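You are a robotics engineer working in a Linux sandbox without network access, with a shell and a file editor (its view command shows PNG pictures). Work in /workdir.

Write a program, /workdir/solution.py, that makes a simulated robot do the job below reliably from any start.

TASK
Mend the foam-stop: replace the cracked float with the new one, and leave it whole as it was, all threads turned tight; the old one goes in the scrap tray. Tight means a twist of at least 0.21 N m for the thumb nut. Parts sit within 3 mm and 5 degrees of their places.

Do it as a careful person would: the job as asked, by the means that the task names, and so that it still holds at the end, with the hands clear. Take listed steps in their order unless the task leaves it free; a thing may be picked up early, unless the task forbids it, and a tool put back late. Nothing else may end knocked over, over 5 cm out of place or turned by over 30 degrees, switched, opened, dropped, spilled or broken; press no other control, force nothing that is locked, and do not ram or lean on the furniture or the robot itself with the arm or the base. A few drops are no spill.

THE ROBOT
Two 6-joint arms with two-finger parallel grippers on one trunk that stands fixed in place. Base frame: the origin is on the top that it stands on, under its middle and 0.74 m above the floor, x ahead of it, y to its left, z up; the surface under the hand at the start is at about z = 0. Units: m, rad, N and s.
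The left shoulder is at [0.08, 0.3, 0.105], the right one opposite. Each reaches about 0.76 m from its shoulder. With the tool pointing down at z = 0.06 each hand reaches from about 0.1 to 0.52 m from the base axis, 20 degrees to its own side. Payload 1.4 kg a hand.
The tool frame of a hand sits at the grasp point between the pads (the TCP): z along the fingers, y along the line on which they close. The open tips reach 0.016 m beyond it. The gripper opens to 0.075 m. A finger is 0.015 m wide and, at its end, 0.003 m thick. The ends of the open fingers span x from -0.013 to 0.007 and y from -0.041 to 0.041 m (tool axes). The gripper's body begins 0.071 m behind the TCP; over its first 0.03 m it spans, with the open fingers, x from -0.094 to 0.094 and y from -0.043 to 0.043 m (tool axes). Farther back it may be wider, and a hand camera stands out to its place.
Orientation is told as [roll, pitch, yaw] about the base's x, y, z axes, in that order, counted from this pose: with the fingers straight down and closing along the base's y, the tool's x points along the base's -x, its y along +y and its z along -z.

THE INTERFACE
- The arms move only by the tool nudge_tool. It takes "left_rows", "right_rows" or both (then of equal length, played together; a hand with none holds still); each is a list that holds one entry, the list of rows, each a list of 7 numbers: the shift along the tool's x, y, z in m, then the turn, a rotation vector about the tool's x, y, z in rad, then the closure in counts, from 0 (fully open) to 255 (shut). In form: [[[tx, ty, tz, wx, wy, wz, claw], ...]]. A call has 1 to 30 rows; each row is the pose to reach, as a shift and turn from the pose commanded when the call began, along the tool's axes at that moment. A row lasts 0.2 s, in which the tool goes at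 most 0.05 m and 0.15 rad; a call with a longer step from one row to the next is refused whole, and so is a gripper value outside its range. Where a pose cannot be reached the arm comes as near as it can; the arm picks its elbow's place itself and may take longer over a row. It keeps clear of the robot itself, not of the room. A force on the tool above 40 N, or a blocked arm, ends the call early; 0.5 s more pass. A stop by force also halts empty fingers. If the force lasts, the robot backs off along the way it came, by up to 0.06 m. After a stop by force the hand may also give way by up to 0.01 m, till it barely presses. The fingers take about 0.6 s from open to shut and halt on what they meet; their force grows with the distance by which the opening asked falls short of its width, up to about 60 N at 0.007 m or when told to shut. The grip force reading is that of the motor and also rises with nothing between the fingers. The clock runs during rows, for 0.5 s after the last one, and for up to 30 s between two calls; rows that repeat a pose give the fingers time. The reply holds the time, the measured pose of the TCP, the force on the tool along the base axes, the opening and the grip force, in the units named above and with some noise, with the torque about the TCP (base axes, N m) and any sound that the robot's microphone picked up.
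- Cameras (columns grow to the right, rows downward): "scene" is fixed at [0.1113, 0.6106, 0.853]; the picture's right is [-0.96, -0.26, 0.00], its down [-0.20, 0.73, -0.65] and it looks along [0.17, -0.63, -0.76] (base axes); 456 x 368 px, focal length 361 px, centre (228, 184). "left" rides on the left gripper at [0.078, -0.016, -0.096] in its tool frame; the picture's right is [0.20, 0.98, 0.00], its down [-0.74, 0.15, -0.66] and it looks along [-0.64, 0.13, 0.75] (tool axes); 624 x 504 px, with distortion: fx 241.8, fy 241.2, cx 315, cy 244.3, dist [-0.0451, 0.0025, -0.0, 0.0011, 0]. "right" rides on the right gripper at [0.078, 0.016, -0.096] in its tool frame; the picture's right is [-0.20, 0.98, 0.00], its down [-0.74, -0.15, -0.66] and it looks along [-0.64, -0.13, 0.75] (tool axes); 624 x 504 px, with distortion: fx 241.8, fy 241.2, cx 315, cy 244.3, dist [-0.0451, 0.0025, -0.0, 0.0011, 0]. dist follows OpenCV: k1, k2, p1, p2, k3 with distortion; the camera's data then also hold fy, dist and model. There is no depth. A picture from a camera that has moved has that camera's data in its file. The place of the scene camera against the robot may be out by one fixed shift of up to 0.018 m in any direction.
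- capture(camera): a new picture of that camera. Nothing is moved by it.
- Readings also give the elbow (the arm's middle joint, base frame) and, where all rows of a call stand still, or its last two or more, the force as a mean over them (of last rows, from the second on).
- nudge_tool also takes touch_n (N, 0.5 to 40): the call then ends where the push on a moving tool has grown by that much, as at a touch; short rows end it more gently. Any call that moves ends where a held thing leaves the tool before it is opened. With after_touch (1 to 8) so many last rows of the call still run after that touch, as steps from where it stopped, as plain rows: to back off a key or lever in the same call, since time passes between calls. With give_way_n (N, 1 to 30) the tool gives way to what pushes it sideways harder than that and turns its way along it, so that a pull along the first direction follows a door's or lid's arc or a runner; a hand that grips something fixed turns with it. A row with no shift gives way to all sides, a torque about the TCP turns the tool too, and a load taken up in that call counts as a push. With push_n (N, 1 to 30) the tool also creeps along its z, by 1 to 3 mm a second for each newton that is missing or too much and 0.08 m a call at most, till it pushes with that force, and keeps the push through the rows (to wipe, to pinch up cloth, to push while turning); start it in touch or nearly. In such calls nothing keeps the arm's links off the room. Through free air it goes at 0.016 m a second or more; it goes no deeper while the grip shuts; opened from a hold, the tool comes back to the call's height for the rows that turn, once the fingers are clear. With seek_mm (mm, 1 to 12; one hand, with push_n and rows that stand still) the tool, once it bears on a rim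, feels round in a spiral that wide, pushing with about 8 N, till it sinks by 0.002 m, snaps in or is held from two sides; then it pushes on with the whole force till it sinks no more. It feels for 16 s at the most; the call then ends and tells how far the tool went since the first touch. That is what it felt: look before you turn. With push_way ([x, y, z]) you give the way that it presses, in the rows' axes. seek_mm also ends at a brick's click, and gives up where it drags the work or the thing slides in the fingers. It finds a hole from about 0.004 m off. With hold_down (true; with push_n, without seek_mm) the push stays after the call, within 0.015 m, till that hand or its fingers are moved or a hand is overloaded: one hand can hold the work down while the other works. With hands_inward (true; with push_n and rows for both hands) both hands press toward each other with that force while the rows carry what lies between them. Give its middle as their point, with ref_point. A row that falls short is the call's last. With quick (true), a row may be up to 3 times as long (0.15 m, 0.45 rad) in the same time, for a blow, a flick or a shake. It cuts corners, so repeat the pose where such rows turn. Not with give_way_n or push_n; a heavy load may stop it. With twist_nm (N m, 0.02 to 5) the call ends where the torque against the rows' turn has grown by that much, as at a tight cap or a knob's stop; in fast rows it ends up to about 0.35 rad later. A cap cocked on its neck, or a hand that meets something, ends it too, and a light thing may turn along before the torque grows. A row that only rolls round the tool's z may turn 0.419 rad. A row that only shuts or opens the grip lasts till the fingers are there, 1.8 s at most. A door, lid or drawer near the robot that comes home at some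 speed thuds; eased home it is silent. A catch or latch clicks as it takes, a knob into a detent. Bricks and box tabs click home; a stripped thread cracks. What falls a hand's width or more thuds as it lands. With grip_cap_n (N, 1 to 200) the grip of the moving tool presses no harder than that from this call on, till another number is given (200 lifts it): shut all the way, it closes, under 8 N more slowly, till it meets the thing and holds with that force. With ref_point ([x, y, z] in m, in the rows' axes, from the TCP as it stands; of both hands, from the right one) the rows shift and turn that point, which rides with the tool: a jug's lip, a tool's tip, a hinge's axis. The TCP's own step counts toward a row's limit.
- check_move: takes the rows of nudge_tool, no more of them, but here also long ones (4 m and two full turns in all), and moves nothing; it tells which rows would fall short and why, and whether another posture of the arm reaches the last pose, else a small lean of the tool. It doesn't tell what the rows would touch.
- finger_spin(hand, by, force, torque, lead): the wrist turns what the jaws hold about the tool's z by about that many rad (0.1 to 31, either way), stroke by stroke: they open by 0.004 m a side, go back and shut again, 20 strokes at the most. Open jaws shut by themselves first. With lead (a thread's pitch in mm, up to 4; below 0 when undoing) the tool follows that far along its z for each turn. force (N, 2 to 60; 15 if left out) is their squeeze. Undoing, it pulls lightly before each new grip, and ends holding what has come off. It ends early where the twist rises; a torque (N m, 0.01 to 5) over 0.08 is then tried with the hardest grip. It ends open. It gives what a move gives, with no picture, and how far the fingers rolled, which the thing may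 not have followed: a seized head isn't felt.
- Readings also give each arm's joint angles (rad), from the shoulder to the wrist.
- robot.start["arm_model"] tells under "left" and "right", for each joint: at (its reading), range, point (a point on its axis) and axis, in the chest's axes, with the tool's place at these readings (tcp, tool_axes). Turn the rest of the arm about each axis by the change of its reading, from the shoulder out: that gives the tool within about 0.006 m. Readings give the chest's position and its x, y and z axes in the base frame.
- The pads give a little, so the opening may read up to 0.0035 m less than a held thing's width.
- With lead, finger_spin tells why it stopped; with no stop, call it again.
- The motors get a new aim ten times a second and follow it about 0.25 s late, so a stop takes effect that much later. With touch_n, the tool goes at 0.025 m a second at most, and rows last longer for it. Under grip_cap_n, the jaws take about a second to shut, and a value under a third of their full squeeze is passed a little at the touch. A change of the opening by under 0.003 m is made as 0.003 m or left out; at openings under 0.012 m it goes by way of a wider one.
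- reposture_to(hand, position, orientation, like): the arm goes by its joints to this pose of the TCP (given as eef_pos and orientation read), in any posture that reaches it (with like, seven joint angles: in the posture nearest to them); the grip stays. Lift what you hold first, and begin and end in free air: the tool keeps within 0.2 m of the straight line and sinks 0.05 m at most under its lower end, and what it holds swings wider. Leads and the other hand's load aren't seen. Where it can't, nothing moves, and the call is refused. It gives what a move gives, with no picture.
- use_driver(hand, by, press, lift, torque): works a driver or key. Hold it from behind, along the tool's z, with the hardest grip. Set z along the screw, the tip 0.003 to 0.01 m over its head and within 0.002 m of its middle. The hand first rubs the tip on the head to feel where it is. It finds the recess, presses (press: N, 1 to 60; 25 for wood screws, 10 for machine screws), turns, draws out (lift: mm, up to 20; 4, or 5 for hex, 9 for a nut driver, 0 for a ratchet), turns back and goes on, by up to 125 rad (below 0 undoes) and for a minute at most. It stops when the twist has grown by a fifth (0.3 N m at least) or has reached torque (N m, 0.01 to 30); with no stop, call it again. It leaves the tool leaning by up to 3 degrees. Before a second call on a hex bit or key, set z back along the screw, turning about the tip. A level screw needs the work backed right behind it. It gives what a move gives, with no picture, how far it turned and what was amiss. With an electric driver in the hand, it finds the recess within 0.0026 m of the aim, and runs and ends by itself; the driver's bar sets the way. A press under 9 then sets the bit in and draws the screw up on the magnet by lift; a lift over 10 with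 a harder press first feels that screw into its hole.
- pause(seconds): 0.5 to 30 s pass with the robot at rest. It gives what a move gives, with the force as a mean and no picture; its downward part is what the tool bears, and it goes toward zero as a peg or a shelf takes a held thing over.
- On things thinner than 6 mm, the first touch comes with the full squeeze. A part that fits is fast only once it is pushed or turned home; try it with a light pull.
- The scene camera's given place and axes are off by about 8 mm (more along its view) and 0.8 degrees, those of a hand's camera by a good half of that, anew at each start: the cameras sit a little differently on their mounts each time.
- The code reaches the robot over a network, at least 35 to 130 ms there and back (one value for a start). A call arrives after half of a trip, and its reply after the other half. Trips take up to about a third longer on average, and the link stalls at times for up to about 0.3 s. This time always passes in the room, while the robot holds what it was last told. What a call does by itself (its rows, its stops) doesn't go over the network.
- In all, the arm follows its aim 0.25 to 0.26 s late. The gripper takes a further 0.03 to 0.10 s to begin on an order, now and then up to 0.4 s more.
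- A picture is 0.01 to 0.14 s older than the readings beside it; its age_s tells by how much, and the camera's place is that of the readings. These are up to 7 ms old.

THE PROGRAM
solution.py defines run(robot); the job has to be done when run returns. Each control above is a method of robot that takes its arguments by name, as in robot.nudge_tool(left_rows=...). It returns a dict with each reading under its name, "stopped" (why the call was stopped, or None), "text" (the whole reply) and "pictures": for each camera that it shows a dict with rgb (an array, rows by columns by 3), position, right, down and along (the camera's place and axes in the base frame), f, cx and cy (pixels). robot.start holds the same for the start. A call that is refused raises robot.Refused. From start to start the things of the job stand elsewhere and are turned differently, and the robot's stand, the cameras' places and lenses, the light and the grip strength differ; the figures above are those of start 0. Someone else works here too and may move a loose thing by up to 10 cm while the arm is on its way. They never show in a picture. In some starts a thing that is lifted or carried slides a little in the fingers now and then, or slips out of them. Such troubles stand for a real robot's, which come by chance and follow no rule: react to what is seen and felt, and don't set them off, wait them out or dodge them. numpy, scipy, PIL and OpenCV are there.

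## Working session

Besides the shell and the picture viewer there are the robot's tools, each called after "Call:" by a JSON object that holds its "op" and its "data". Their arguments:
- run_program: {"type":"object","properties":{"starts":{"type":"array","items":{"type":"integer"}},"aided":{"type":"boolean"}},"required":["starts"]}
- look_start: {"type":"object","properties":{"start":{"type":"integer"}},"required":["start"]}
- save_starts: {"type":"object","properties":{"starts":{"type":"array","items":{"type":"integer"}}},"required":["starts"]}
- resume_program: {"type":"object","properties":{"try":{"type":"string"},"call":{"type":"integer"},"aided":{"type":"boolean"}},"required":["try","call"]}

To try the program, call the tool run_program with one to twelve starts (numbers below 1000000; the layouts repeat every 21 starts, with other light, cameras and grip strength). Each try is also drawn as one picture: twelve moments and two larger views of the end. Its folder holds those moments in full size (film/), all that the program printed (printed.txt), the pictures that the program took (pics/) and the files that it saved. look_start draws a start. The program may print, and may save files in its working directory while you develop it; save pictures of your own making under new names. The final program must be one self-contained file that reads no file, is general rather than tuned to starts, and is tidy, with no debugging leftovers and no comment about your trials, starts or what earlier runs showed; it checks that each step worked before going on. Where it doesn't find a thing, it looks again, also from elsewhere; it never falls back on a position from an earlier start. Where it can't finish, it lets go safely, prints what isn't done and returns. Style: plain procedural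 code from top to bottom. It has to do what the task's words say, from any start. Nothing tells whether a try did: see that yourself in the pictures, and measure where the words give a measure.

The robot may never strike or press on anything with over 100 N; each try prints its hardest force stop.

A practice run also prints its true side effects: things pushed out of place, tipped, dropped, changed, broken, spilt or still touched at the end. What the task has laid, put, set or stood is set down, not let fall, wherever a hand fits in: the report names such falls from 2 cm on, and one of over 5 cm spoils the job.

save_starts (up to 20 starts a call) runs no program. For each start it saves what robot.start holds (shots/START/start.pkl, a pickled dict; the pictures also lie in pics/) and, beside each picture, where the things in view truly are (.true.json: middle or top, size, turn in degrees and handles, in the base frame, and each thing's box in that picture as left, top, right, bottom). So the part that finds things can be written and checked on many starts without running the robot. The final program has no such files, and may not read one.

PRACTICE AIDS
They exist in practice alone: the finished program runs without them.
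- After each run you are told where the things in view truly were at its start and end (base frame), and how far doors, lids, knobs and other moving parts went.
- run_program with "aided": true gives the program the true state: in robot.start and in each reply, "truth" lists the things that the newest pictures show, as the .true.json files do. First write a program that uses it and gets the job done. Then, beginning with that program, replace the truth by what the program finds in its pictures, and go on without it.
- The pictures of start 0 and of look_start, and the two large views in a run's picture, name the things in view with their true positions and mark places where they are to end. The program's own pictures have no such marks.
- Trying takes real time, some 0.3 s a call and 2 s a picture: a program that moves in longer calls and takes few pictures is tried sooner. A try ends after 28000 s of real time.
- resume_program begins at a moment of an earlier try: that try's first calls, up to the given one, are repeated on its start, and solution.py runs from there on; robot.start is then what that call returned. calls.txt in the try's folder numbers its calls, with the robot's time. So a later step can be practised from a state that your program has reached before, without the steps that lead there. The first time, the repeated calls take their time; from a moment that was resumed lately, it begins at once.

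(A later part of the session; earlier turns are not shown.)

```bash
cd /workdir/dev; ls -la; cat build.py; cat p1_geom.py; cat p2_vis.py
```

```text
total 232
drwxr-xr-x 2 agent agent  4096 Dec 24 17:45 .
drwxr-xr-x 7 agent agent  4096 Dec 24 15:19 ..
-rw-r--r-- 1 agent agent   300 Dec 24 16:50 build.py
-rw-r--r-- 1 agent agent   558 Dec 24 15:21 crop.py
-rw-r--r-- 1 agent agent  1989 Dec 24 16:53 dbg.py
-rw-r--r-- 1 agent agent  2230 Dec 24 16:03 e1.py
-rw-r--r-- 1 agent agent  3517 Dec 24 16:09 e2.py
-rw-r--r-- 1 agent agent  2554 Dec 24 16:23 e3.py
-rw-r--r-- 1 agent agent  4195 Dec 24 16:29 e4.py
-rw-r--r-- 1 agent agent  1102 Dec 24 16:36 e5.py
-rw-r--r-- 1 agent agent  1311 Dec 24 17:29 e6.py
-rw-r--r-- 1 agent agent   983 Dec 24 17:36 e7.py
-rw-r--r-- 1 agent agent  2670 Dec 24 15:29 fitm.py
-rw-r--r-- 1 agent agent   686 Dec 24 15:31 g1.py
-rw-r--r-- 1 agent agent  1984 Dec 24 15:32 g2.py
-rw-r--r-- 1 agent agent  2377 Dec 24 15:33 g3.py
-rw-r--r-- 1 agent agent  3176 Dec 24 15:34 g4.py
-rw-r--r-- 1 agent agent  3786 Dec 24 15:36 g5.py
-rw-r--r-- 1 agent agent   838 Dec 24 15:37 g6.py
-rw-r--r-- 1 agent agent  5385 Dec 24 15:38 g7.py
-rw-r--r-- 1 agent agent   383 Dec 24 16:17 h1.py
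-rw-r--r-- 1 agent agent  2544 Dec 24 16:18 h2.py
-rw-r--r-- 1 agent agent  1381 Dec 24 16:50 h3.py
-rw-r--r-- 1 agent agent   991 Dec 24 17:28 k1.py
-rw-r--r-- 1 agent agent  1320 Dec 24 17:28 k2.py
-rw-r--r-- 1 agent agent  1498 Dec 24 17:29 k3.py
-rw-r--r-- 1 agent agent  1771 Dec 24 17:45 k4.py
-rw-r--r-- 1 agent agent  1970 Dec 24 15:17 kin.py
-rw-r--r-- 1 agent agent   572 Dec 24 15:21 mont.py
-rw-r--r-- 1 agent agent 25407 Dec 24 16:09 off.pkl
-rw-r--r-- 1 agent agent  3331 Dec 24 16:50 p1_geom.py
-rw-r--r-- 1 agent agent  9046 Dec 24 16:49 p2_vis.py
-rw-r--r-- 1 agent agent 10938 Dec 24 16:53 p3_arm.py
-rw-r--r-- 1 agent agent  9012 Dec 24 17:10 p4_parts.py
-rw-r--r-- 1 agent agent 20490 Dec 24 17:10 p5_job.py
-rw-r--r-- 1 agent agent  4891 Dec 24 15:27 sfm.py
-rw-r--r-- 1 agent agent   551 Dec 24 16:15 vm.py
import sys
out=open('/workdir/dev/p1_geom.py').read()
for f in ['p2_vis.py','p3_arm.py']+sys.argv[1:]:
    s=open('/workdir/dev/'+f).read(); out+=s.split('# ---- cut\n')[-1]
out+='\n\n'+open('/workdir/dev/dbg.py').read()
open('/workdir/solution.py','w').write(out); compile(out,'solution.py','exec')
from itertools import permutations
from types import SimpleNamespace

import cv2
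import numpy as np

JOINTS = [0, 1, 3, 4, 5, 6]
DOWN = np.diag([-1.0, 1.0, -1.0])
UP = np.array([0.0, 0.0, 1.0])
DEG = np.pi / 180


def rot(w):
    return cv2.Rodrigues(np.asarray(w, float).reshape(3, 1))[0]


def rotvec(R):
    v = np.array([R[2, 1] - R[1, 2], R[0, 2] - R[2, 0], R[1, 0] - R[0, 1]]) / 2
    s, c = np.linalg.norm(v), (np.trace(R) - 1) / 2
    if s < 1e-6:
        return v if c > 0 else cv2.Rodrigues(np.ascontiguousarray(R))[0].ravel()
    return v / s * np.arctan2(s, c)


def frame(p=(0, 0, 0), R=None):
    T = np.eye(4)
    T[:3, 3] = p
    if R is not None:
        T[:3, :3] = R
    return T


def inv(T):
    return frame(-T[:3, :3].T @ T[:3, 3], T[:3, :3].T)


def step(d):
    return frame(d[:3], rot(d[3:]))


def gap(A, B):
    """Shift and turn from pose A to pose B, along A's axes."""
    D = inv(A) @ B
    return np.r_[D[:3, 3], rotvec(D[:3, :3])]


def place(T, X):
    return np.asarray(X) @ T[:3, :3].T + T[:3, 3]


def unit(v):
    return v / np.linalg.norm(v)


def aim(p, heading, tilt, roll=0.0):
    """Tool pose at p with the fingers leaning from straight down by tilt toward heading."""
    return frame(p, rot([0, 0, heading]) @ rot([0, -tilt, 0]) @ DOWN @ rot([0, 0, roll]))


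def chain(model, chest, q):
    """Tool pose, joint points and joint axes for six joint angles."""
    T, points, axes = frame(chest), [], []
    for j, angle in zip(JOINTS, q):
        a, p = unit(np.array(model["axis"][j])), np.array(model["point"][j])
        points.append(place(T, p))
        axes.append(T[:3, :3] @ a)
        R = rot(a * (angle - model["at"][j]))
        T = T @ frame(p - R @ p, R)
    u, _, vt = np.linalg.svd(np.array(model["tool_axes"]).T)
    return T @ frame(model["tcp"], u @ vt), np.array(points), np.array(axes)


def read_pose(reply, hand):
    roll, pitch, yaw = reply[hand + "_orientation"]
    return frame(reply[hand + "_eef_pos"], rot([0, 0, yaw]) @ rot([0, pitch, 0]) @ rot([roll, 0, 0]) @ DOWN)


def camera_pose(pic):
    u, _, vt = np.linalg.svd(np.array([pic["right"], pic["down"], pic["along"]]).T)
    return frame(pic["position"], u @ vt)


def to_pixels(pic, P):
    """Pixels of points given in the camera's frame."""
    z = np.maximum(P[..., 2], 1e-3)
    x, y = P[..., 0] / z, P[..., 1] / z
    k1, k2, p1, p2, k3 = pic.get("dist", np.zeros(5))
    r2 = np.minimum(x * x + y * y, 4.0)
    k = 1 + r2 * (k1 + r2 * (k2 + r2 * k3))
    u = x * k + 2 * p1 * x * y + p2 * (r2 + 2 * x * x)
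    v = y * k + p1 * (r2 + 2 * y * y) + 2 * p2 * x * y
    return np.stack([pic["f"] * u + pic["cx"], pic.get("fy", pic["f"]) * v + pic["cy"]], -1)


def to_rays(pic, uv):
    K = np.array([[pic["f"], 0, pic["cx"]], [0, pic.get("fy", pic["f"]), pic["cy"]], [0, 0, 1.0]])
    xy = cv2.undistortPoints(np.array(uv, float).reshape(-1, 1, 2), K, np.array(pic.get("dist", np.zeros(5)), float))
    return np.c_[xy[:, 0], np.ones(len(xy))]


def lathe(*profile, n=48):
    """Corner points of a solid of revolution; the profile is (radius, height) in mm."""
    a = np.arange(n) * 2 * np.pi / n
    return np.concatenate([np.c_[r * np.cos(a), r * np.sin(a), np.full(n, z)] for r, z in profile]) / 1000


def box(x, y, z):
    return np.array([[a, b, c] for a in x for b in y for c in z]) / 1000
from p1_geom import *
# ---- cut


def make_view(pic):
    """A picture with its colour maps; each map is high on one kind of surface."""
    rgb = pic["rgb"].astype(np.float32)
    soft = cv2.GaussianBlur(rgb, (0, 0), 0.8)
    r, g, b = soft[..., 0], soft[..., 1], soft[..., 2]
    cool = (b - r) / (b + r + 12)
    red = (r - g) / (r + g + 12)
    light = np.log(soft.max(2) + 12)
    maps = {
        "blue": np.clip((cool - 0.02) / 0.3, 0, 1),
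        "steel": np.clip((cool + 0.5) / 0.4, 0, 1) * np.clip((0.3 - cool) / 0.1, 0, 1),
        "red": np.clip((red - 0.22) / 0.16, 0, 1),
        "dull": np.clip((0.5 - red) / 0.2, 0, 1),
        "dark": np.clip((5.0 - light) / 1.0, 0, 1),
        "bore": -1.5 * light,
        "white": 2.5 * np.log(cv2.GaussianBlur(rgb[..., 2], (0, 0), 1.0) + 20),
    }
    return {"pic": pic, "rgb": cv2.GaussianBlur(rgb, (0, 0), 0.6), "maps": maps, "hue": np.dstack([cool, red])}


def sample(image, uv):
    uv = uv.astype(np.float32)
    return cv2.remap(image, uv[..., 0], uv[..., 1], cv2.INTER_LINEAR, borderMode=cv2.BORDER_REPLICATE)


def outline(pic, T, X, spacing=2.5):
    """Points of a convex solid along its outline in the picture, their pixels and outward normals."""
    P = place(T, X)
    if P[:, 2].min() < 0.01:
        return np.zeros((0, 3)), np.zeros((0, 2)), np.zeros((0, 2))
    xy = P[:, :2] / P[:, 2:] * pic["f"]
    a = cv2.convexHull(xy.astype(np.float32), returnPoints=False).ravel()
    b = np.roll(a, -1)
    length = np.linalg.norm(xy[b] - xy[a], axis=1) + 1e-9
    ends = np.cumsum(length)
    s = np.arange(0.5, ends[-1], max(spacing, ends[-1] / 400))
    k = np.searchsorted(ends, s)
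    share = 1 - (ends[k] - s) / length[k]
    za, zb = P[a[k], 2], P[b[k], 2]
    share = share * za / (share * za + (1 - share) * zb)
    along = X[b[k]] - X[a[k]]
    points = X[a[k]] + along * share[:, None]
    uv = to_pixels(pic, place(T, points))
    t = to_pixels(pic, place(T, points + along * 0.01)) - uv
    normals = np.c_[t[:, 1], -t[:, 0]] / (np.linalg.norm(t, axis=1)[:, None] + 1e-12)
    return points, uv, normals


def near_half(pic, T, X):
    """Points on the near side of a ring, their pixels and normals."""
    eye = inv(T)[:2, 3] - X[:, :2]
    near = (X[:, :2] * eye).sum(1) > 0.25 * np.linalg.norm(X[:, :2], axis=1) * np.linalg.norm(eye, axis=1)
    uv = to_pixels(pic, place(T, X))
    t = np.roll(uv, -1, 0) - np.roll(uv, 1, 0)
    normals = np.c_[t[:, 1], -t[:, 0]] / (np.linalg.norm(t, axis=1)[:, None] + 1e-12)
    return X[near], uv[near], normals[near]


def paint(pic, T, X, mask, grow=0):
    """Marks the pixels that a convex solid covers."""
    P = place(T, X)
    P[:, 2] = np.maximum(P[:, 2], 0.011)
    uv = outline(pic, np.eye(4), P, 4)[1]
    if len(uv) > 2:
        poly = np.round(np.clip(uv, -3000, 3000) * 8).astype(np.int32)
        cv2.fillPoly(mask, [poly], 1, shift=3)
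        if grow:
            cv2.polylines(mask, [poly], True, 1, 2 * grow + 1, shift=3)
    return mask


def visible_edges(view, T, shapes):
    """Outline points of the shapes; each shape is hidden by the later ones and by the view's cover."""
    pic = view["pic"]
    h, w = pic["rgb"].shape[:2]
    hidden = view.get("hidden", np.zeros((h, w), np.uint8)).copy()
    found = []
    for X, colour in shapes[::-1]:
        if colour:
            points, uv, normals = (near_half if colour == "white" else outline)(pic, T, X)
            ok = (uv[:, 0] > 4) & (uv[:, 0] < w - 5) & (uv[:, 1] > 4) & (uv[:, 1] < h - 5)
            ok[ok] = hidden[np.round(uv[ok, 1]).astype(int), np.round(uv[ok, 0]).astype(int)] == 0
            if ok.any():
                found.append((colour, points[ok], uv[ok], normals[ok]))
        if colour not in ("white", "bore"):
            paint(pic, T, X, hidden, 2)
    return found


def contrast(view, colour, uv, n):
    """How much the picture looks like that edge, or like a white line, at these pixels."""
    m = view["maps"][colour]
    inner, outer = sample(m, uv - 3 * n), sample(m, uv + 3 * n)
    if colour == "white":
        return np.clip(sample(m, uv) - np.maximum(inner, outer), -0.1, 0.6)
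    return np.clip(inner - outer, -1, 1)


def best_shift(view, T, shapes, reach):
    """The shift in pixels at which the outlines lie best on edges of their colours, and its score."""
    grid = np.arange(-reach, reach + 1, 2.0)
    shifts = np.stack(np.meshgrid(grid, grid), -1).reshape(-1, 1, 2)
    score = np.zeros(len(shifts))
    for colour, _, uv, n in visible_edges(view, T, shapes):
        score += contrast(view, colour, shifts + uv, n).mean(1) * np.sqrt(len(uv))
    return shifts[np.argmax(score), 0], score.max()


def find_edges(view, colour, uv, normals, reach):
    """For each point, the distance along its normal to the edge of that colour, and how clear it is."""
    s = np.arange(-reach - 3, reach + 3.01, 0.5)
    line = uv[:, None] + s[None, :, None] * normals[:, None]
    rgb, m = sample(view["rgb"], line), sample(view["maps"][colour], line)
    if colour == "white":
        before, here, after = m[:, 5:-7], m[:, 6:-6], m[:, 7:-5]
        strength = np.clip(here - np.maximum(m[:, :-12], m[:, 12:]), 0, 1)
    else:
        slope = np.linalg.norm(rgb[:, 2:] - rgb[:, :-2], axis=2)
        before, here, after = slope[:, 4:-6], slope[:, 5:-5], slope[:, 6:-4]
        strength = np.clip(m[:, 2:-10] - m[:, 10:-2], 0, 1) * here / (here + (2 if colour == "bore" else 6))
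    s = s[6:-6]
    score = ((here >= before) & (here > after)) * strength * np.exp(-0.7 * (s / reach) ** 2)
    i, k = np.arange(len(uv)), np.argmax(score, 1)
    a, b, c = before[i, k], here[i, k], after[i, k]
    return s[k] + 0.25 * np.clip((a - c) / (a - 2 * b + c - 1e-6), -1, 1), np.clip(score[i, k] / 0.3 - 0.2, 0, 1)


def fit_pose(view, shapes, guess, spread, search=0, start=None):
    """Fits the outlines of shapes to the picture. Poses are in the camera's frame, and spread is the
    doubt about the guess along its own axes (six deviations or a covariance)."""
    pic = view["pic"]
    spread = np.asarray(spread, float)
    prior = np.diag(spread ** -2.0) if spread.ndim == 1 else np.linalg.inv(spread)
    T = guess.copy() if start is None else start.copy()
    shift = best_shift(view, T, shapes, search)[0] if search else None
    result = {"T": T, "info": np.zeros((6, 6)), "pull": np.zeros(6), "share": 0.0, "count": 0}
    for reach in ([0] if search else []) + [7, 5, 4, 3, 2.5, 2.5]:
        edges = visible_edges(view, T, shapes)
        if sum(len(e[1]) for e in edges) < 12:
            return result
        X, uv, n = (np.concatenate([e[k] for e in edges]) for k in (1, 2, 3))
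        if reach:
            offset, clear = np.concatenate([find_edges(view, e[0], e[2], e[3], reach) for e in edges], 1)
        else:
            offset, clear = n @ shift, np.full(len(n), 0.2)
        J = np.stack([((to_pixels(pic, place(T @ step(d), X)) - uv) * n).sum(1) for d in np.eye(6) * 1e-5], 1) / 1e-5
        d, home = np.zeros(6), gap(T, guess)
        for _ in range(5):
            miss = offset - J @ d
            w = clear / (1 + (miss / (0.15 * reach ** 1.5 if reach else 20)) ** 2) ** 1.5 / 1.0 ** 2
            info = J.T @ (J * w[:, None])
            d = np.linalg.solve(info + prior, J.T @ (w * offset) + prior @ home)
        T = T @ step(d)
    miss = offset - J @ d
    good = (np.abs(miss) < 1.0) & (clear > 0.2)
    result.update(T=T, info=info, pull=J.T @ (w * miss), share=good.mean(), count=int(good.sum()))
    result["dbg"] = (uv + n * offset[:, None], good, miss, X)
    return result


def blobs(view, colour, least):
    """Outlines and areas of the patches of one colour, the largest first."""
    mask = ((view["maps"][colour] > 0.55) & (view["hidden"] == 0)).astype(np.uint8)
    mask = cv2.morphologyEx(mask, cv2.MORPH_OPEN, np.ones((3, 3), np.uint8))
    hulls = [cv2.convexHull(c) for c in cv2.findContours(mask, cv2.RETR_EXTERNAL, cv2.CHAIN_APPROX_SIMPLE)[0]]
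    found = [(h[:, 0].astype(float), cv2.contourArea(h)) for h in hulls]
    return sorted((b for b in found if b[1] >= least), key=lambda b: -b[1])


def middle(hull):
    m = cv2.moments(hull.astype(np.float32))
    return np.array([m["m10"], m["m01"]]) / m["m00"]


def at_height(view, uv, z):
    """Where the rays through these pixels reach height z; rays that never do end far away."""
    eye, rays = view["camera"][:3, 3], to_rays(view["pic"], uv) @ view["camera"][:3, :3].T
    return eye + rays * ((eye[2] - z) / np.maximum(-rays[:, 2], 1e-3))[:, None]


def pixels_of(view, P):
    return to_pixels(view["pic"], place(inv(view["camera"]), P))


def seen_area(view, T, X):
    uv = outline(view["pic"], inv(view["camera"]) @ T, X, 4)[1]
    return cv2.contourArea(uv.astype(np.float32)) if len(uv) > 2 else 0.0


def in_sight(view, uv):
    h, w = view["hidden"].shape
    inside = (uv[..., 0] > 2) & (uv[..., 0] < w - 3) & (uv[..., 1] > 2) & (uv[..., 1] < h - 3)
    u, v = np.clip(uv[..., 0], 0, w - 1).astype(int), np.clip(uv[..., 1], 0, h - 1).astype(int)
    return inside & (view["hidden"][v, u] == 0)
```

```bash
cd /workdir/dev; cat p3_arm.py; cat dbg.py
```

```text
from p2_vis import *
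# ---- cut

# Shapes of the foam-stop, with the origin on its axis at the table top.
PLATE = box([-50, 50], [-70, 70], [3.2, 3.3])
BARBS = box([-6, 6], [-62, 62], [16, 30])
BODY = lathe((31, 3.3), (31, 40.5), (29, 42))
TUBE = lathe((26.5, 42), (26.5, 132))
LID = lathe((28, 132), (28, 146), (25.8, 148))
KNOB = lathe((16, 156), (16, 168))
WHOLE = [(PLATE, "steel"), (BARBS, None), (BODY, "blue"), (TUBE, None), (LID, "blue"), (KNOB, None)]
BARE = [(PLATE, "steel"), (BARBS, None), (BODY, "blue")]

# What is unknown of an arm: joint zeros, camera shift and turn, sag of three joints, place of its foot.
ARM_DOUBT = np.r_[np.array([0.7, 0.8, 0.8, 2, 2, 2]) * DEG, [0.0035] * 3, [0.4 * DEG] * 3,
                  np.array([0.06, 0.1, 0.2]) * DEG, [0.0015] * 3]
USUAL_SAG = np.array([0.05, 0.08, 0.15]) * DEG
PLAY = np.array([0.13, 0.04, 0.04, 0.04, 0.04, 0.04]) * DEG
SLOT = {"right": slice(3, 21), "left": slice(21, 39)}


class GiveUp(Exception):
    pass


def new_job(robot):
    return SimpleNamespace(robot=robot, reply=robot.start, model=robot.start["arm_model"],
                           chest=np.array(robot.start["chest position"]), claw={"left": 0, "right": 0},
                           fix=np.zeros(39), doubt=np.r_[0.03, 0.03, 0.1, ARM_DOUBT, ARM_DOUBT], sightings=[],
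                           cov=np.diag(np.r_[0.03, 0.03, 0.1, ARM_DOUBT, ARM_DOUBT] ** 2), unit=np.eye(4),
                           held={"left": None, "right": None}, parts=new_parts(), views=[], done=[])


def joints(job, hand):
    return np.array(job.reply[hand + "_joint angles"])[JOINTS]


def posture(job, hand, q):
    """Joint points, joint axes and the rough load on each joint."""
    T, points, axes = chain(job.model[hand], job.chest, q)
    weights = [(1, (points[1] + points[2]) / 2, 14), (2, (points[2] + points[3]) / 2, 10), (3, points[4], 4),
               (4, points[5], 3), (5, 0.7 * points[5] + 0.3 * T[:3, 3], 7)]
    load = [sum(np.cross(c - points[j], -w * UP) @ axes[j] for k, c, w in weights if k >= j) for j in (1, 2, 3)]
    return points, axes, np.array(load)


def bend(stance, turns):
    T = np.eye(4)
    for p, a, turn in zip(stance[0], stance[1], turns):
        R = rot(a * turn)
        T = T @ frame(p - R @ p, R)
    return T


def correction(stance, fix):
    """Takes a pose as read to the true one."""
    turns = fix[:6].copy()
    turns[1:4] += (USUAL_SAG + fix[12:15]) * stance[2]
    return frame(fix[15:18]) @ bend(stance, turns)


def tool(job, hand):
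    return correction(posture(job, hand, joints(job, hand)), job.fix[SLOT[hand]]) @ read_pose(job.reply, hand)


def mount(shot, fix):
    return frame(fix[6:9]) @ shot["mount"] @ frame(R=rot(fix[9:12]))


def unit_pose(job, fix=None):
    fix = job.fix if fix is None else fix
    return frame([fix[0], fix[1], 0]) @ job.unit @ frame(R=rot([0, 0, fix[2]]))


def camera(job, shot, fix=None):
    own = (job.fix if fix is None else fix)[SLOT[shot["hand"]]]
    return correction(shot["stance"], own) @ shot["read"] @ mount(shot, own)


def predict(job, shot, what, fix):
    """Where the foam-stop or the hand's own tool should lie in the camera's frame."""
    if what == "tool":
        return inv(mount(shot, fix[SLOT[shot["hand"]]]))
    return inv(camera(job, shot, fix)) @ unit_pose(job, fix)


def slope(job, shot, what):
    T, J = predict(job, shot, what, job.fix), np.zeros((6, len(job.fix)))
    own = np.arange(len(job.fix))[SLOT[shot["hand"]]]
    for k in own[6:12] if what == "tool" else np.r_[0, 1, 2, own]:
        fix = job.fix.copy()
        fix[k] += 1e-5
        J[:, k] = gap(T, predict(job, shot, what, fix)) / 1e-5
    return T, J


def play_cov(job, shot, what):
    """Scatter from picture to picture that no calibration removes."""
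    cov = np.diag([1.5e-4] * 3 + [0.001] * 3) ** 2
    if what == "tool":
        return cov
    U = unit_pose(job)
    J = np.array([gap(U, bend(shot["stance"], d) @ U) for d in np.eye(6) * 1e-4]).T / 1e-4
    return cov + J @ np.diag(PLAY ** 2) @ J.T


def calibrate(job):
    """Fits both arms' errors and the foam-stop's place to all sightings so far."""
    for _ in range(2):
        H = np.diag(job.doubt ** -2.0)
        b = -job.fix / job.doubt ** 2
        for shot, what, seen, weight in job.sightings:
            T, J = slope(job, shot, what)
            miss = gap(T, seen)
            weight = weight / (1 + miss @ weight @ miss / 40) if shot.get("known") else weight
            H += J.T @ weight @ J
            b += J.T @ weight @ miss
        job.fix = job.fix + np.linalg.solve(H, b)
    for sighting in job.sightings:
        sighting[0]["known"] = True
    job.cov = np.linalg.inv(H)


def finger_shapes(opening):
    o = opening * 500
    tips = [np.r_[box([-8.5, 5.4], [s * (o + 0.7), s * (o + 2.9)], [15.9]),
                  box([-13.5, 6.5], [s * (o - 0.6), s * (o + 7.7)], [-8])] for s in (1, -1)]
    roots = [np.r_[box([-13.5, 6.5], [s * (o - 0.6), s * (o + 7.7)], [-8]),
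                   box([-24, 18], [s * (o - 1), s * (o + 32)], [-70])] for s in (1, -1)]
    return tips, roots + [box([-30, 25], [-60, 60], [-110, -70])]


def look(job, hand):
    pic = job.robot.capture(camera=hand)["pictures"][hand]
    read = read_pose(job.reply, hand)
    view = make_view(pic)
    view["shot"] = {"hand": hand, "read": read, "mount": inv(read) @ camera_pose(pic),
                    "stance": posture(job, hand, joints(job, hand))}
    view["opening"] = job.reply[hand + "_opening"]
    job.views = job.views[-9:] + [view]
    return refresh(job, view)


def refresh(job, view):
    """Puts the present calibration into a view: the camera's true pose and the pixels that the hand hides."""
    view["camera"] = camera(job, view["shot"])
    view["tool"] = predict(job, view["shot"], "tool", job.fix)
    view["hidden"] = np.zeros(view["rgb"].shape[:2], np.uint8)
    for X in sum(finger_shapes(view["opening"]), []):
        paint(view["pic"], view["tool"], X, view["hidden"], 2)
    return view


def sight(job, view, what, shapes, least=80, start=None):
    """Fits the foam-stop or the fingertips in a view and, where the fit is good, calibrates with it."""
    shot = view["shot"]
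    T, J = slope(job, shot, what)
    noise = play_cov(job, shot, what)
    cov = J @ job.cov @ J.T + noise
    pixels = 2 * view["pic"]["f"] * np.sqrt(np.trace(cov[:3, :3])) / np.linalg.norm(T[:3, 3])
    search = 0 if pixels < 6 or start is not None else 2 * int(min(pixels, 12 if what == "tool" else 40) / 2)
    fit = fit_pose(view, shapes, T, 2 * cov, search, start)
    dbg(view, fit, what)
    if fit["count"] < least or fit["share"] < 0.55:
        return None
    own = np.linalg.inv(fit["info"] + np.eye(6) * 100)
    job.sightings.append((shot, what, fit["T"] @ step(own @ fit["pull"]), np.linalg.inv(3 * own + noise)))
    calibrate(job)
    refresh(job, view)
    return fit


def sight_fingers(job, view):
    tips, roots = finger_shapes(view["opening"])
    hidden = np.zeros_like(view["hidden"])
    for X in tips:
        paint(view["pic"], view["tool"], np.r_[X[4:], X[4:] + [0, 0, 0.002], X[4:] * [1, 1, 5]], hidden, 3)
    fit = sight(job, dict(view, hidden=hidden), "tool", [(X, "dark") for X in tips], least=30)
    refresh(job, view)
    return fit


def solve_joints(job, hand, T, q=None):
    """Joint angles that come nearest to a pose as read, and how far they stay from it."""
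    model = job.model[hand]
    low, high = np.array(model["range"])[JOINTS].T
    q = joints(job, hand) if q is None else q
    for _ in range(30):
        now, points, axes = chain(model, job.chest, q)
        miss = np.r_[T[:3, 3] - now[:3, 3], 0.2 * rotvec(T[:3, :3] @ now[:3, :3].T)]
        if np.linalg.norm(miss) < 2e-5:
            break
        J = np.r_[np.cross(axes, now[:3, 3] - points).T, 0.2 * axes.T]
        d = J.T @ np.linalg.solve(J @ J.T + 1e-5 * np.eye(6), miss)
        q = np.clip(q + d * min(1, 0.4 / np.abs(d).max()), low + 0.004, high - 0.004)
    return q, np.linalg.norm(miss)


def as_read(job, hand, T, q=None):
    """The reading at which the tool truly has pose T, its joint angles and its shortfall."""
    read = T
    for _ in range(3):
        q, short = solve_joints(job, hand, read, q)
        read = inv(correction(posture(job, hand, q), job.fix[SLOT[hand]])) @ T
    return read, q, short


def reachable(job, hand, T):
    return as_read(job, hand, T)[2] < 3e-4


def send(job, hand, rows, **options):
    job.reply = job.robot.nudge_tool(**{hand + "_rows": [rows]}, **options)
    job.claw[hand] = rows[-1][6]
    return job.reply["stopped"]


def swung(job, hand, angle):
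    """A turn about the upright through the arm's foot."""
    foot, R = foot_of(job, hand), rot([0, 0, angle])
    return frame(foot - R @ foot, R)


def move(job, hand, goal, pace=0.03, claw=None, **options):
    """Goes to a true pose, swinging round the arm's foot; pace is the length of a row. Returns why it stopped."""
    claw = job.claw[hand] if claw is None else claw
    while True:
        here, read, q = tool(job, hand), read_pose(job.reply, hand), joints(job, hand)
        swing = heading_to(job, hand, goal[:3, 3]) - heading_to(job, hand, here[:3, 3])
        d, whole = gap(here, swung(job, hand, -swing) @ goal), gap(here, goal)
        length = max(np.linalg.norm(whole[:3]), abs(swing) * np.linalg.norm((here[:3, 3] - foot_of(job, hand))[:2]))
        n = int(np.ceil(max(1, length / pace, (np.linalg.norm(d[3:]) + abs(swing)) / 0.12)))
        rows = []
        for k in range(1, min(n, 28) + 1):
            T, q, _ = as_read(job, hand, swung(job, hand, swing * k / n) @ here @ step(d * k / n), q)
            rows.append([*map(float, gap(read, T)), claw])
        stopped = send(job, hand, rows, **options)
        if stopped or n <= 28:
            return stopped


def settle(job, hand, goal, within=0.0007, tries=4, **options):
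    """Goes to a pose and trims what the joints' friction leaves over."""
    for _ in range(tries):
        stopped = move(job, hand, goal, **options)
        d = gap(tool(job, hand), goal)
        if stopped or (np.linalg.norm(d[:3]) < within and np.linalg.norm(d[3:]) < within * 12):
            return stopped
    return None


def set_claw(job, hand, claw, **options):
    send(job, hand, [[0, 0, 0, 0, 0, 0, claw]], **options)
    return job.reply[hand + "_opening"]


def claw_for(opening):
    return int(np.clip(round(255 * (1 - opening / 0.075)), 0, 255))


def foot_of(job, hand):
    return (np.array(job.model[hand]["point"][0]) + job.chest) * [1, 1, 0]


def heading_to(job, hand, p):
    foot = foot_of(job, hand)
    return np.arctan2(p[1] - foot[1], p[0] - foot[0])


def facing(job, hand, p, tilt, back=0.0, side=0.0, turn=0.0, roll=0.0):
    """Tool pose near p that leans away from the arm's foot; back and side are as seen from there."""
    h = heading_to(job, hand, p)
    return aim(np.asarray(p) + rot([0, 0, h]) @ [-back, side, 0], h + turn, tilt, roll)
import pickle
np.set_printoptions(precision=2, suppress=True, linewidth=200)
DBG = {"n": 0}


def log(*a):
    with open("log.txt", "a") as f:
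        print(*a, file=f)


def dbg(view, fits, name):
    DBG["n"] += 1
    fits = fits if isinstance(fits, list) else [fits]
    im = cv2.resize(view["pic"]["rgb"], None, fx=2, fy=2, interpolation=cv2.INTER_CUBIC)
    for r in fits:
        if "dbg" in r:
            for u, g in zip(*r["dbg"][:2]):
                cv2.circle(im, tuple(int(round(v)) for v in u * 2 + 0.5), 1, (0, 255, 0) if g else (255, 0, 255), -1)
    cv2.imwrite("d%03d_%s.jpg" % (DBG["n"], name.replace(" ", "_")), im[..., ::-1])
    log("  fit", DBG["n"], name, [(round(float(r["share"]), 2), r["count"]) for r in fits if r])


def truth(job, *names):
    for t in job.reply.get("truth", []):
        if t["name"] in names and "centre" in t:
            log("     TRUE", t["name"], t["centre"], "yaw", t["yaw"], "tilt", t["tilt"])


def state(job, hand, note=""):
    T = tool(job, hand)
    r = job.reply
    log("t=%.0f" % r["t"], note, hand, T[:3, 3] * 1000, "tilt %.1f" % (np.arccos(-T[2, 2]) / DEG), "y_z %.1f" % (T[2, 1] / DEG), "open", r[hand + "_opening"],
        "grip", r[hand + "_grasp_force"], "F", r[hand + "_force"], "M", r[hand + "_moment"], r["stopped"])


def extra(job):
    std = ("t:", "left_", "right_", "chest", "left joints", "right joints")
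    log("     TEXT", [l for l in job.reply["text"].split("\n") if not l.startswith(std)])


def keep(job, name):
    pickle.dump({k: v for k, v in vars(job).items() if k not in ("robot", "reply", "views")}, open(name + ".pkl", "wb"))
    log("KEPT", name, "t", job.reply["t"])


def restore(robot, path):
    job = SimpleNamespace(**pickle.load(open(path, "rb")))
    job.robot, job.views = robot, []
    job.reply = robot.pause(seconds=0.5)
    return job


def tr(job, part):
    truth(job, {"cover": "chamber cover", "chamber": "clear chamber", "old float": "cracked float"}.get(part.name, part.name))
```

```bash
cd /workdir/dev; cat p4_parts.py
```

```text
from p3_arm import *
# ---- cut

ROD_TOP = 0.162
PAD = np.array([0.0, 0.0, 0.005])
TRAY = np.concatenate([lathe((7, 0), (9, 30), n=16) + [x, y, 0] for x in (-0.056, 0.056) for y in (-0.041, 0.041)])


def new_parts():
    """The loose parts, each with its origin under its middle. seat is its height on the foam-stop, grip the
    height on it at which the pads take it, tilt the lean of the hand and width the opening that holds it."""
    def part(name, shapes, radius, height, seat, grip, tilt, width):
        return SimpleNamespace(name=name, shapes=shapes, body=lathe((radius, 0), (radius, height), n=24),
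                               radius=radius / 1000, height=height / 1000, seat=seat / 1000, grip=grip / 1000,
                               tilt=tilt * DEG, width=width / 1000, at=None, mounted=name != "new float")
    barrel = lathe((12.5, 0), (16.5, 5), (16.5, 35), (12.5, 40))
    nut = [(lathe((15.6, 8), (15.6, 19), (15, 20)), "dark"), (lathe((3.3, 20)), "bore")]
    cover = [(lathe((28, 7), (28, 21), (25.8, 23)), "blue"), (lathe((3.5, 23)), "bore")]
    rings = [(lathe((26.7, 12), n=96), "white"), (lathe((26.7, 78), n=96), "white")]
    return [part("thumb nut", nut, 16, 20, 154, 15.5, 9, 31),
            part("cover", cover, 28, 23, 125, 16.5, 15, 55.2),
            part("chamber", rings, 26.5, 90, 42, 75, 25, 51.8),
            part("old float", [(barrel, "dull")], 16.5, 40, 50, 29, 45, 32.2),
            part("new float", [(barrel, "red"), (lathe((4.5, 40)), "bore")], 16.5, 40, 50, 31, 30, 32)]


def unit_shapes(job):
    """The foam-stop as it now stands."""
    nut, cover, chamber = job.parts[:3]
    return WHOLE[:3 + chamber.mounted + cover.mounted + nut.mounted]


def reach_of(job, hand, p):
    return np.linalg.norm((np.asarray(p) - foot_of(job, hand))[:2])


def unit_guesses(job, view):
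    """Poses of the foam-stop, in the camera's frame, that put its lid and its body on two blue patches."""
    patches = [(unit(to_rays(view["pic"], middle(hull))[0]), area) for hull, area in blobs(view, "blue", 150)[:10]]
    axes = view["camera"][:3, :3].T
    for (lid, lid_area), (body, body_area) in permutations(patches, 2):
        across, guesses = unit(np.cross(lid, body)), []
        if abs(across @ axes[:, 2]) > 0.2:
            continue
        for lean in np.arange(-6, 7, 2) * DEG:
            up = rot(across * lean) @ unit(axes[:, 2] - across * (across @ axes[:, 2]))
            far = np.linalg.lstsq(np.c_[lid, -body], 0.117 * up, rcond=None)[0]
            x = unit(np.cross(axes[:, 1], up))
            T = frame(far[0] * lid - 0.14 * up, np.c_[x, np.cross(up, x), up])
            W = view["camera"] @ T
            if far.min() > 0.05 and abs(W[2, 3]) < 0.04 and reach_of(job, "right", W[:3, 3]) < 0.45:
                if 0.5 < lid_area / (seen_area(view, W, LID) + 1) < 2 and body_area > 0.3 * seen_area(view, W, BODY):
                    guesses.append(T)
        if guesses:
            yield max(guesses, key=lambda T: best_shift(view, T, WHOLE[2:], 8)[1])


def guess_unit(job, view):
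    """The foam-stop's pose in the picture of a hand that isn't calibrated yet, or None."""
    plate, fits = [WHOLE[0]] + [(X, None) for X, _ in WHOLE[1:]], []
    for T in unit_guesses(job, view):
        T = fit_pose(view, WHOLE[2:], T, [0.02, 0.02, 0.02, 0.05, 0.05, 0.01], 8)["T"]
        turned = [T @ frame(R=rot([0, 0, a])) for a in np.arange(-90, 90, 6) * DEG]
        for T in sorted(turned, key=lambda T: -best_shift(view, T, plate, 6)[1])[:3]:
            fits.append(fit_pose(view, WHOLE, T, [0.02, 0.02, 0.02, 0.05, 0.05, 0.08], 6))
    fits = [f for f in fits if f["share"] > 0.6 and f["count"] >= 100]
    dbg(view, max(fits, key=lambda f: f["count"]) if fits else {}, "guess unit")
    return max(fits, key=lambda f: f["count"])["T"] if fits else None


def fit_standing(view, part, p, doubt, search):
    """Where a part stands that is expected near p, and how much of its outline shows that; or None."""
    spread = [doubt, doubt, 0.001, 0.01, 0.01, 1e-4]
    fit = fit_pose(view, part.shapes, inv(view["camera"]) @ frame(p), spread, search)
    dbg(view, fit, part.name)
    found = (view["camera"] @ fit["T"])[:3, 3]
    if fit["share"] > 0.6 and fit["count"] >= 25 and abs(found[2] - p[2]) < 0.004:
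        return found
    return None


def ring_spots(view, part, near, radius):
    """The places round near at which the chamber's white rings show best."""
    grid = np.arange(-radius, radius, 0.002)
    spots = np.stack(np.meshgrid(grid + near[0], grid + near[1]), -1).reshape(-1, 1, 2)
    eye = view["camera"][:2, 3] - spots
    a = np.arctan2(eye[..., 1], eye[..., 0]) + np.linspace(-1.2, 1.2, 14)
    scores = []
    for X, _ in part.shapes:
        uv = pixels_of(view, np.dstack([spots + part.radius * np.dstack([np.cos(a), np.sin(a)]), 0 * a + X[0, 2]]))
        t = np.gradient(uv, axis=1)
        n = t[..., ::-1] * [1, -1] / (np.linalg.norm(t, axis=2, keepdims=True) + 1e-9)
        scores.append((np.minimum(contrast(view, "white", uv, n), 0.3) * in_sight(view, uv)).mean(1))
    score, found = np.sum(scores, 0) + np.min(scores, 0), []
    while len(found) < 3 and score.max() > 0.1:
        found.append(np.r_[spots[np.argmax(score), 0], 0])
        score[np.linalg.norm(spots[:, 0] - found[-1][:2], axis=1) < 0.02] = 0
    return found


def without_unit(job, view):
    """The view with the foam-stop and whatever the hand holds marked as hidden."""
    hidden, hand = view["hidden"].copy(), view["shot"]["hand"]
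    for X, _ in unit_shapes(job)[2:]:
        paint(view["pic"], inv(view["camera"]) @ unit_pose(job), X, hidden, 4)
    if job.held[hand]:
        paint(view["pic"], view["tool"] @ job.held[hand][1], job.held[hand][0].body, hidden, 4)
    return dict(view, hidden=hidden)


def spot_part(job, view, part):
    """Where a picture shows a part standing on the table, or None."""
    view = without_unit(job, refresh(job, view))
    X, colour = part.shapes[0]
    if colour == "white":
        guesses = ring_spots(view, part, part.at, 0.15)
    else:
        z = X[:, 2].mean()
        guesses = [(at_height(view, middle(hull), z)[0] - z * UP, area) for hull, area in blobs(view, colour, 80)]
        guesses = [p for p, area in guesses if 0.55 < area / (seen_area(view, frame(p), X) + 1) < 1.45]
    for p in guesses:
        if 0.09 < reach_of(job, "right", p) < 0.52:
            found = fit_standing(view, part, p, 0.008, 6)
            if found is not None:
                return found
    return None


def spot_tray(job, view):
    """The scrap tray's middle as a picture shows it, or None."""
    view = without_unit(job, refresh(job, view))
    for hull, area in blobs(view, "red", 800):
        centre, _, angle = cv2.minAreaRect(at_height(view, hull, 0.02)[:, :2].astype(np.float32))
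        p = np.r_[centre, 0]
        if reach_of(job, "left", p) > 0.6 or not 0.4 < area / (seen_area(view, frame(p), TRAY) + 1) < 1.6:
            continue
        fits = [fit_pose(view, [(TRAY, "red")], inv(view["camera"]) @ frame(p, rot([0, 0, (angle + a) * DEG])),
                         [0.02, 0.02, 0.003, 0.02, 0.02, 0.3], 12) for a in (0, 90, 30, 60, 120, 150)]
        fit = max(fits, key=lambda f: f["count"])
        dbg(view, fit, "tray")
        if fit["share"] > 0.5 and fit["count"] >= 40:
            return (view["camera"] @ fit["T"])[:3, 3] * [1, 1, 0]
    return None


def is_bare(job, view, p, radius):
    """Whether the table shows nothing but its own colour round p."""
    view = without_unit(job, view)
    grid = np.linspace(-1, 1, 21)
    disc = np.array([[x, y, 0] for x in grid for y in grid if x * x + y * y <= 1])
    wide, near = pixels_of(view, p + 0.15 * disc), pixels_of(view, p + radius * disc)
    wide, near = wide[in_sight(view, wide)], near[in_sight(view, near)]
    if len(near) < 0.4 * len(disc):
        return False
    wood = np.median(sample(view["hue"], wide[None])[0], 0)
    odd = (np.abs(sample(view["hue"], near[None])[0] - wood) > [0.2, 0.12]).any(1)
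    log("     bare", p * 1000, len(near), odd.mean(), wood)
    return odd.mean() < 0.03


def see_held(job, hand, view):
    """Fits the held part in the hand's picture and notes how it lies in the fingers."""
    part, G = job.held[hand]
    fit = fit_pose(view, part.shapes, view["tool"] @ G, [0.003, 0.0005, 0.004, 0.01, 0.06, 1e-4], 16)
    dbg(view, fit, "held " + part.name)
    log("     in hand shift", gap(G, inv(view["tool"]) @ fit["T"]) * [1e3, 1e3, 1e3, 57.3, 57.3, 57.3])
    if fit["share"] < 0.5 or fit["count"] < 25:
        return False
    job.held[hand] = (part, inv(view["tool"]) @ fit["T"])
    return True


def see_unit(job, view):
    """The foam-stop's pose as this very picture shows it, or None."""
    held = job.held[view["shot"]["hand"]]
    if held:
        paint(view["pic"], view["tool"] @ held[1], held[0].body, view["hidden"], 4)
    fit = sight(job, view, "unit", unit_shapes(job), least=60)
    refresh(job, view)
    return view["camera"] @ fit["T"] if fit else None
```

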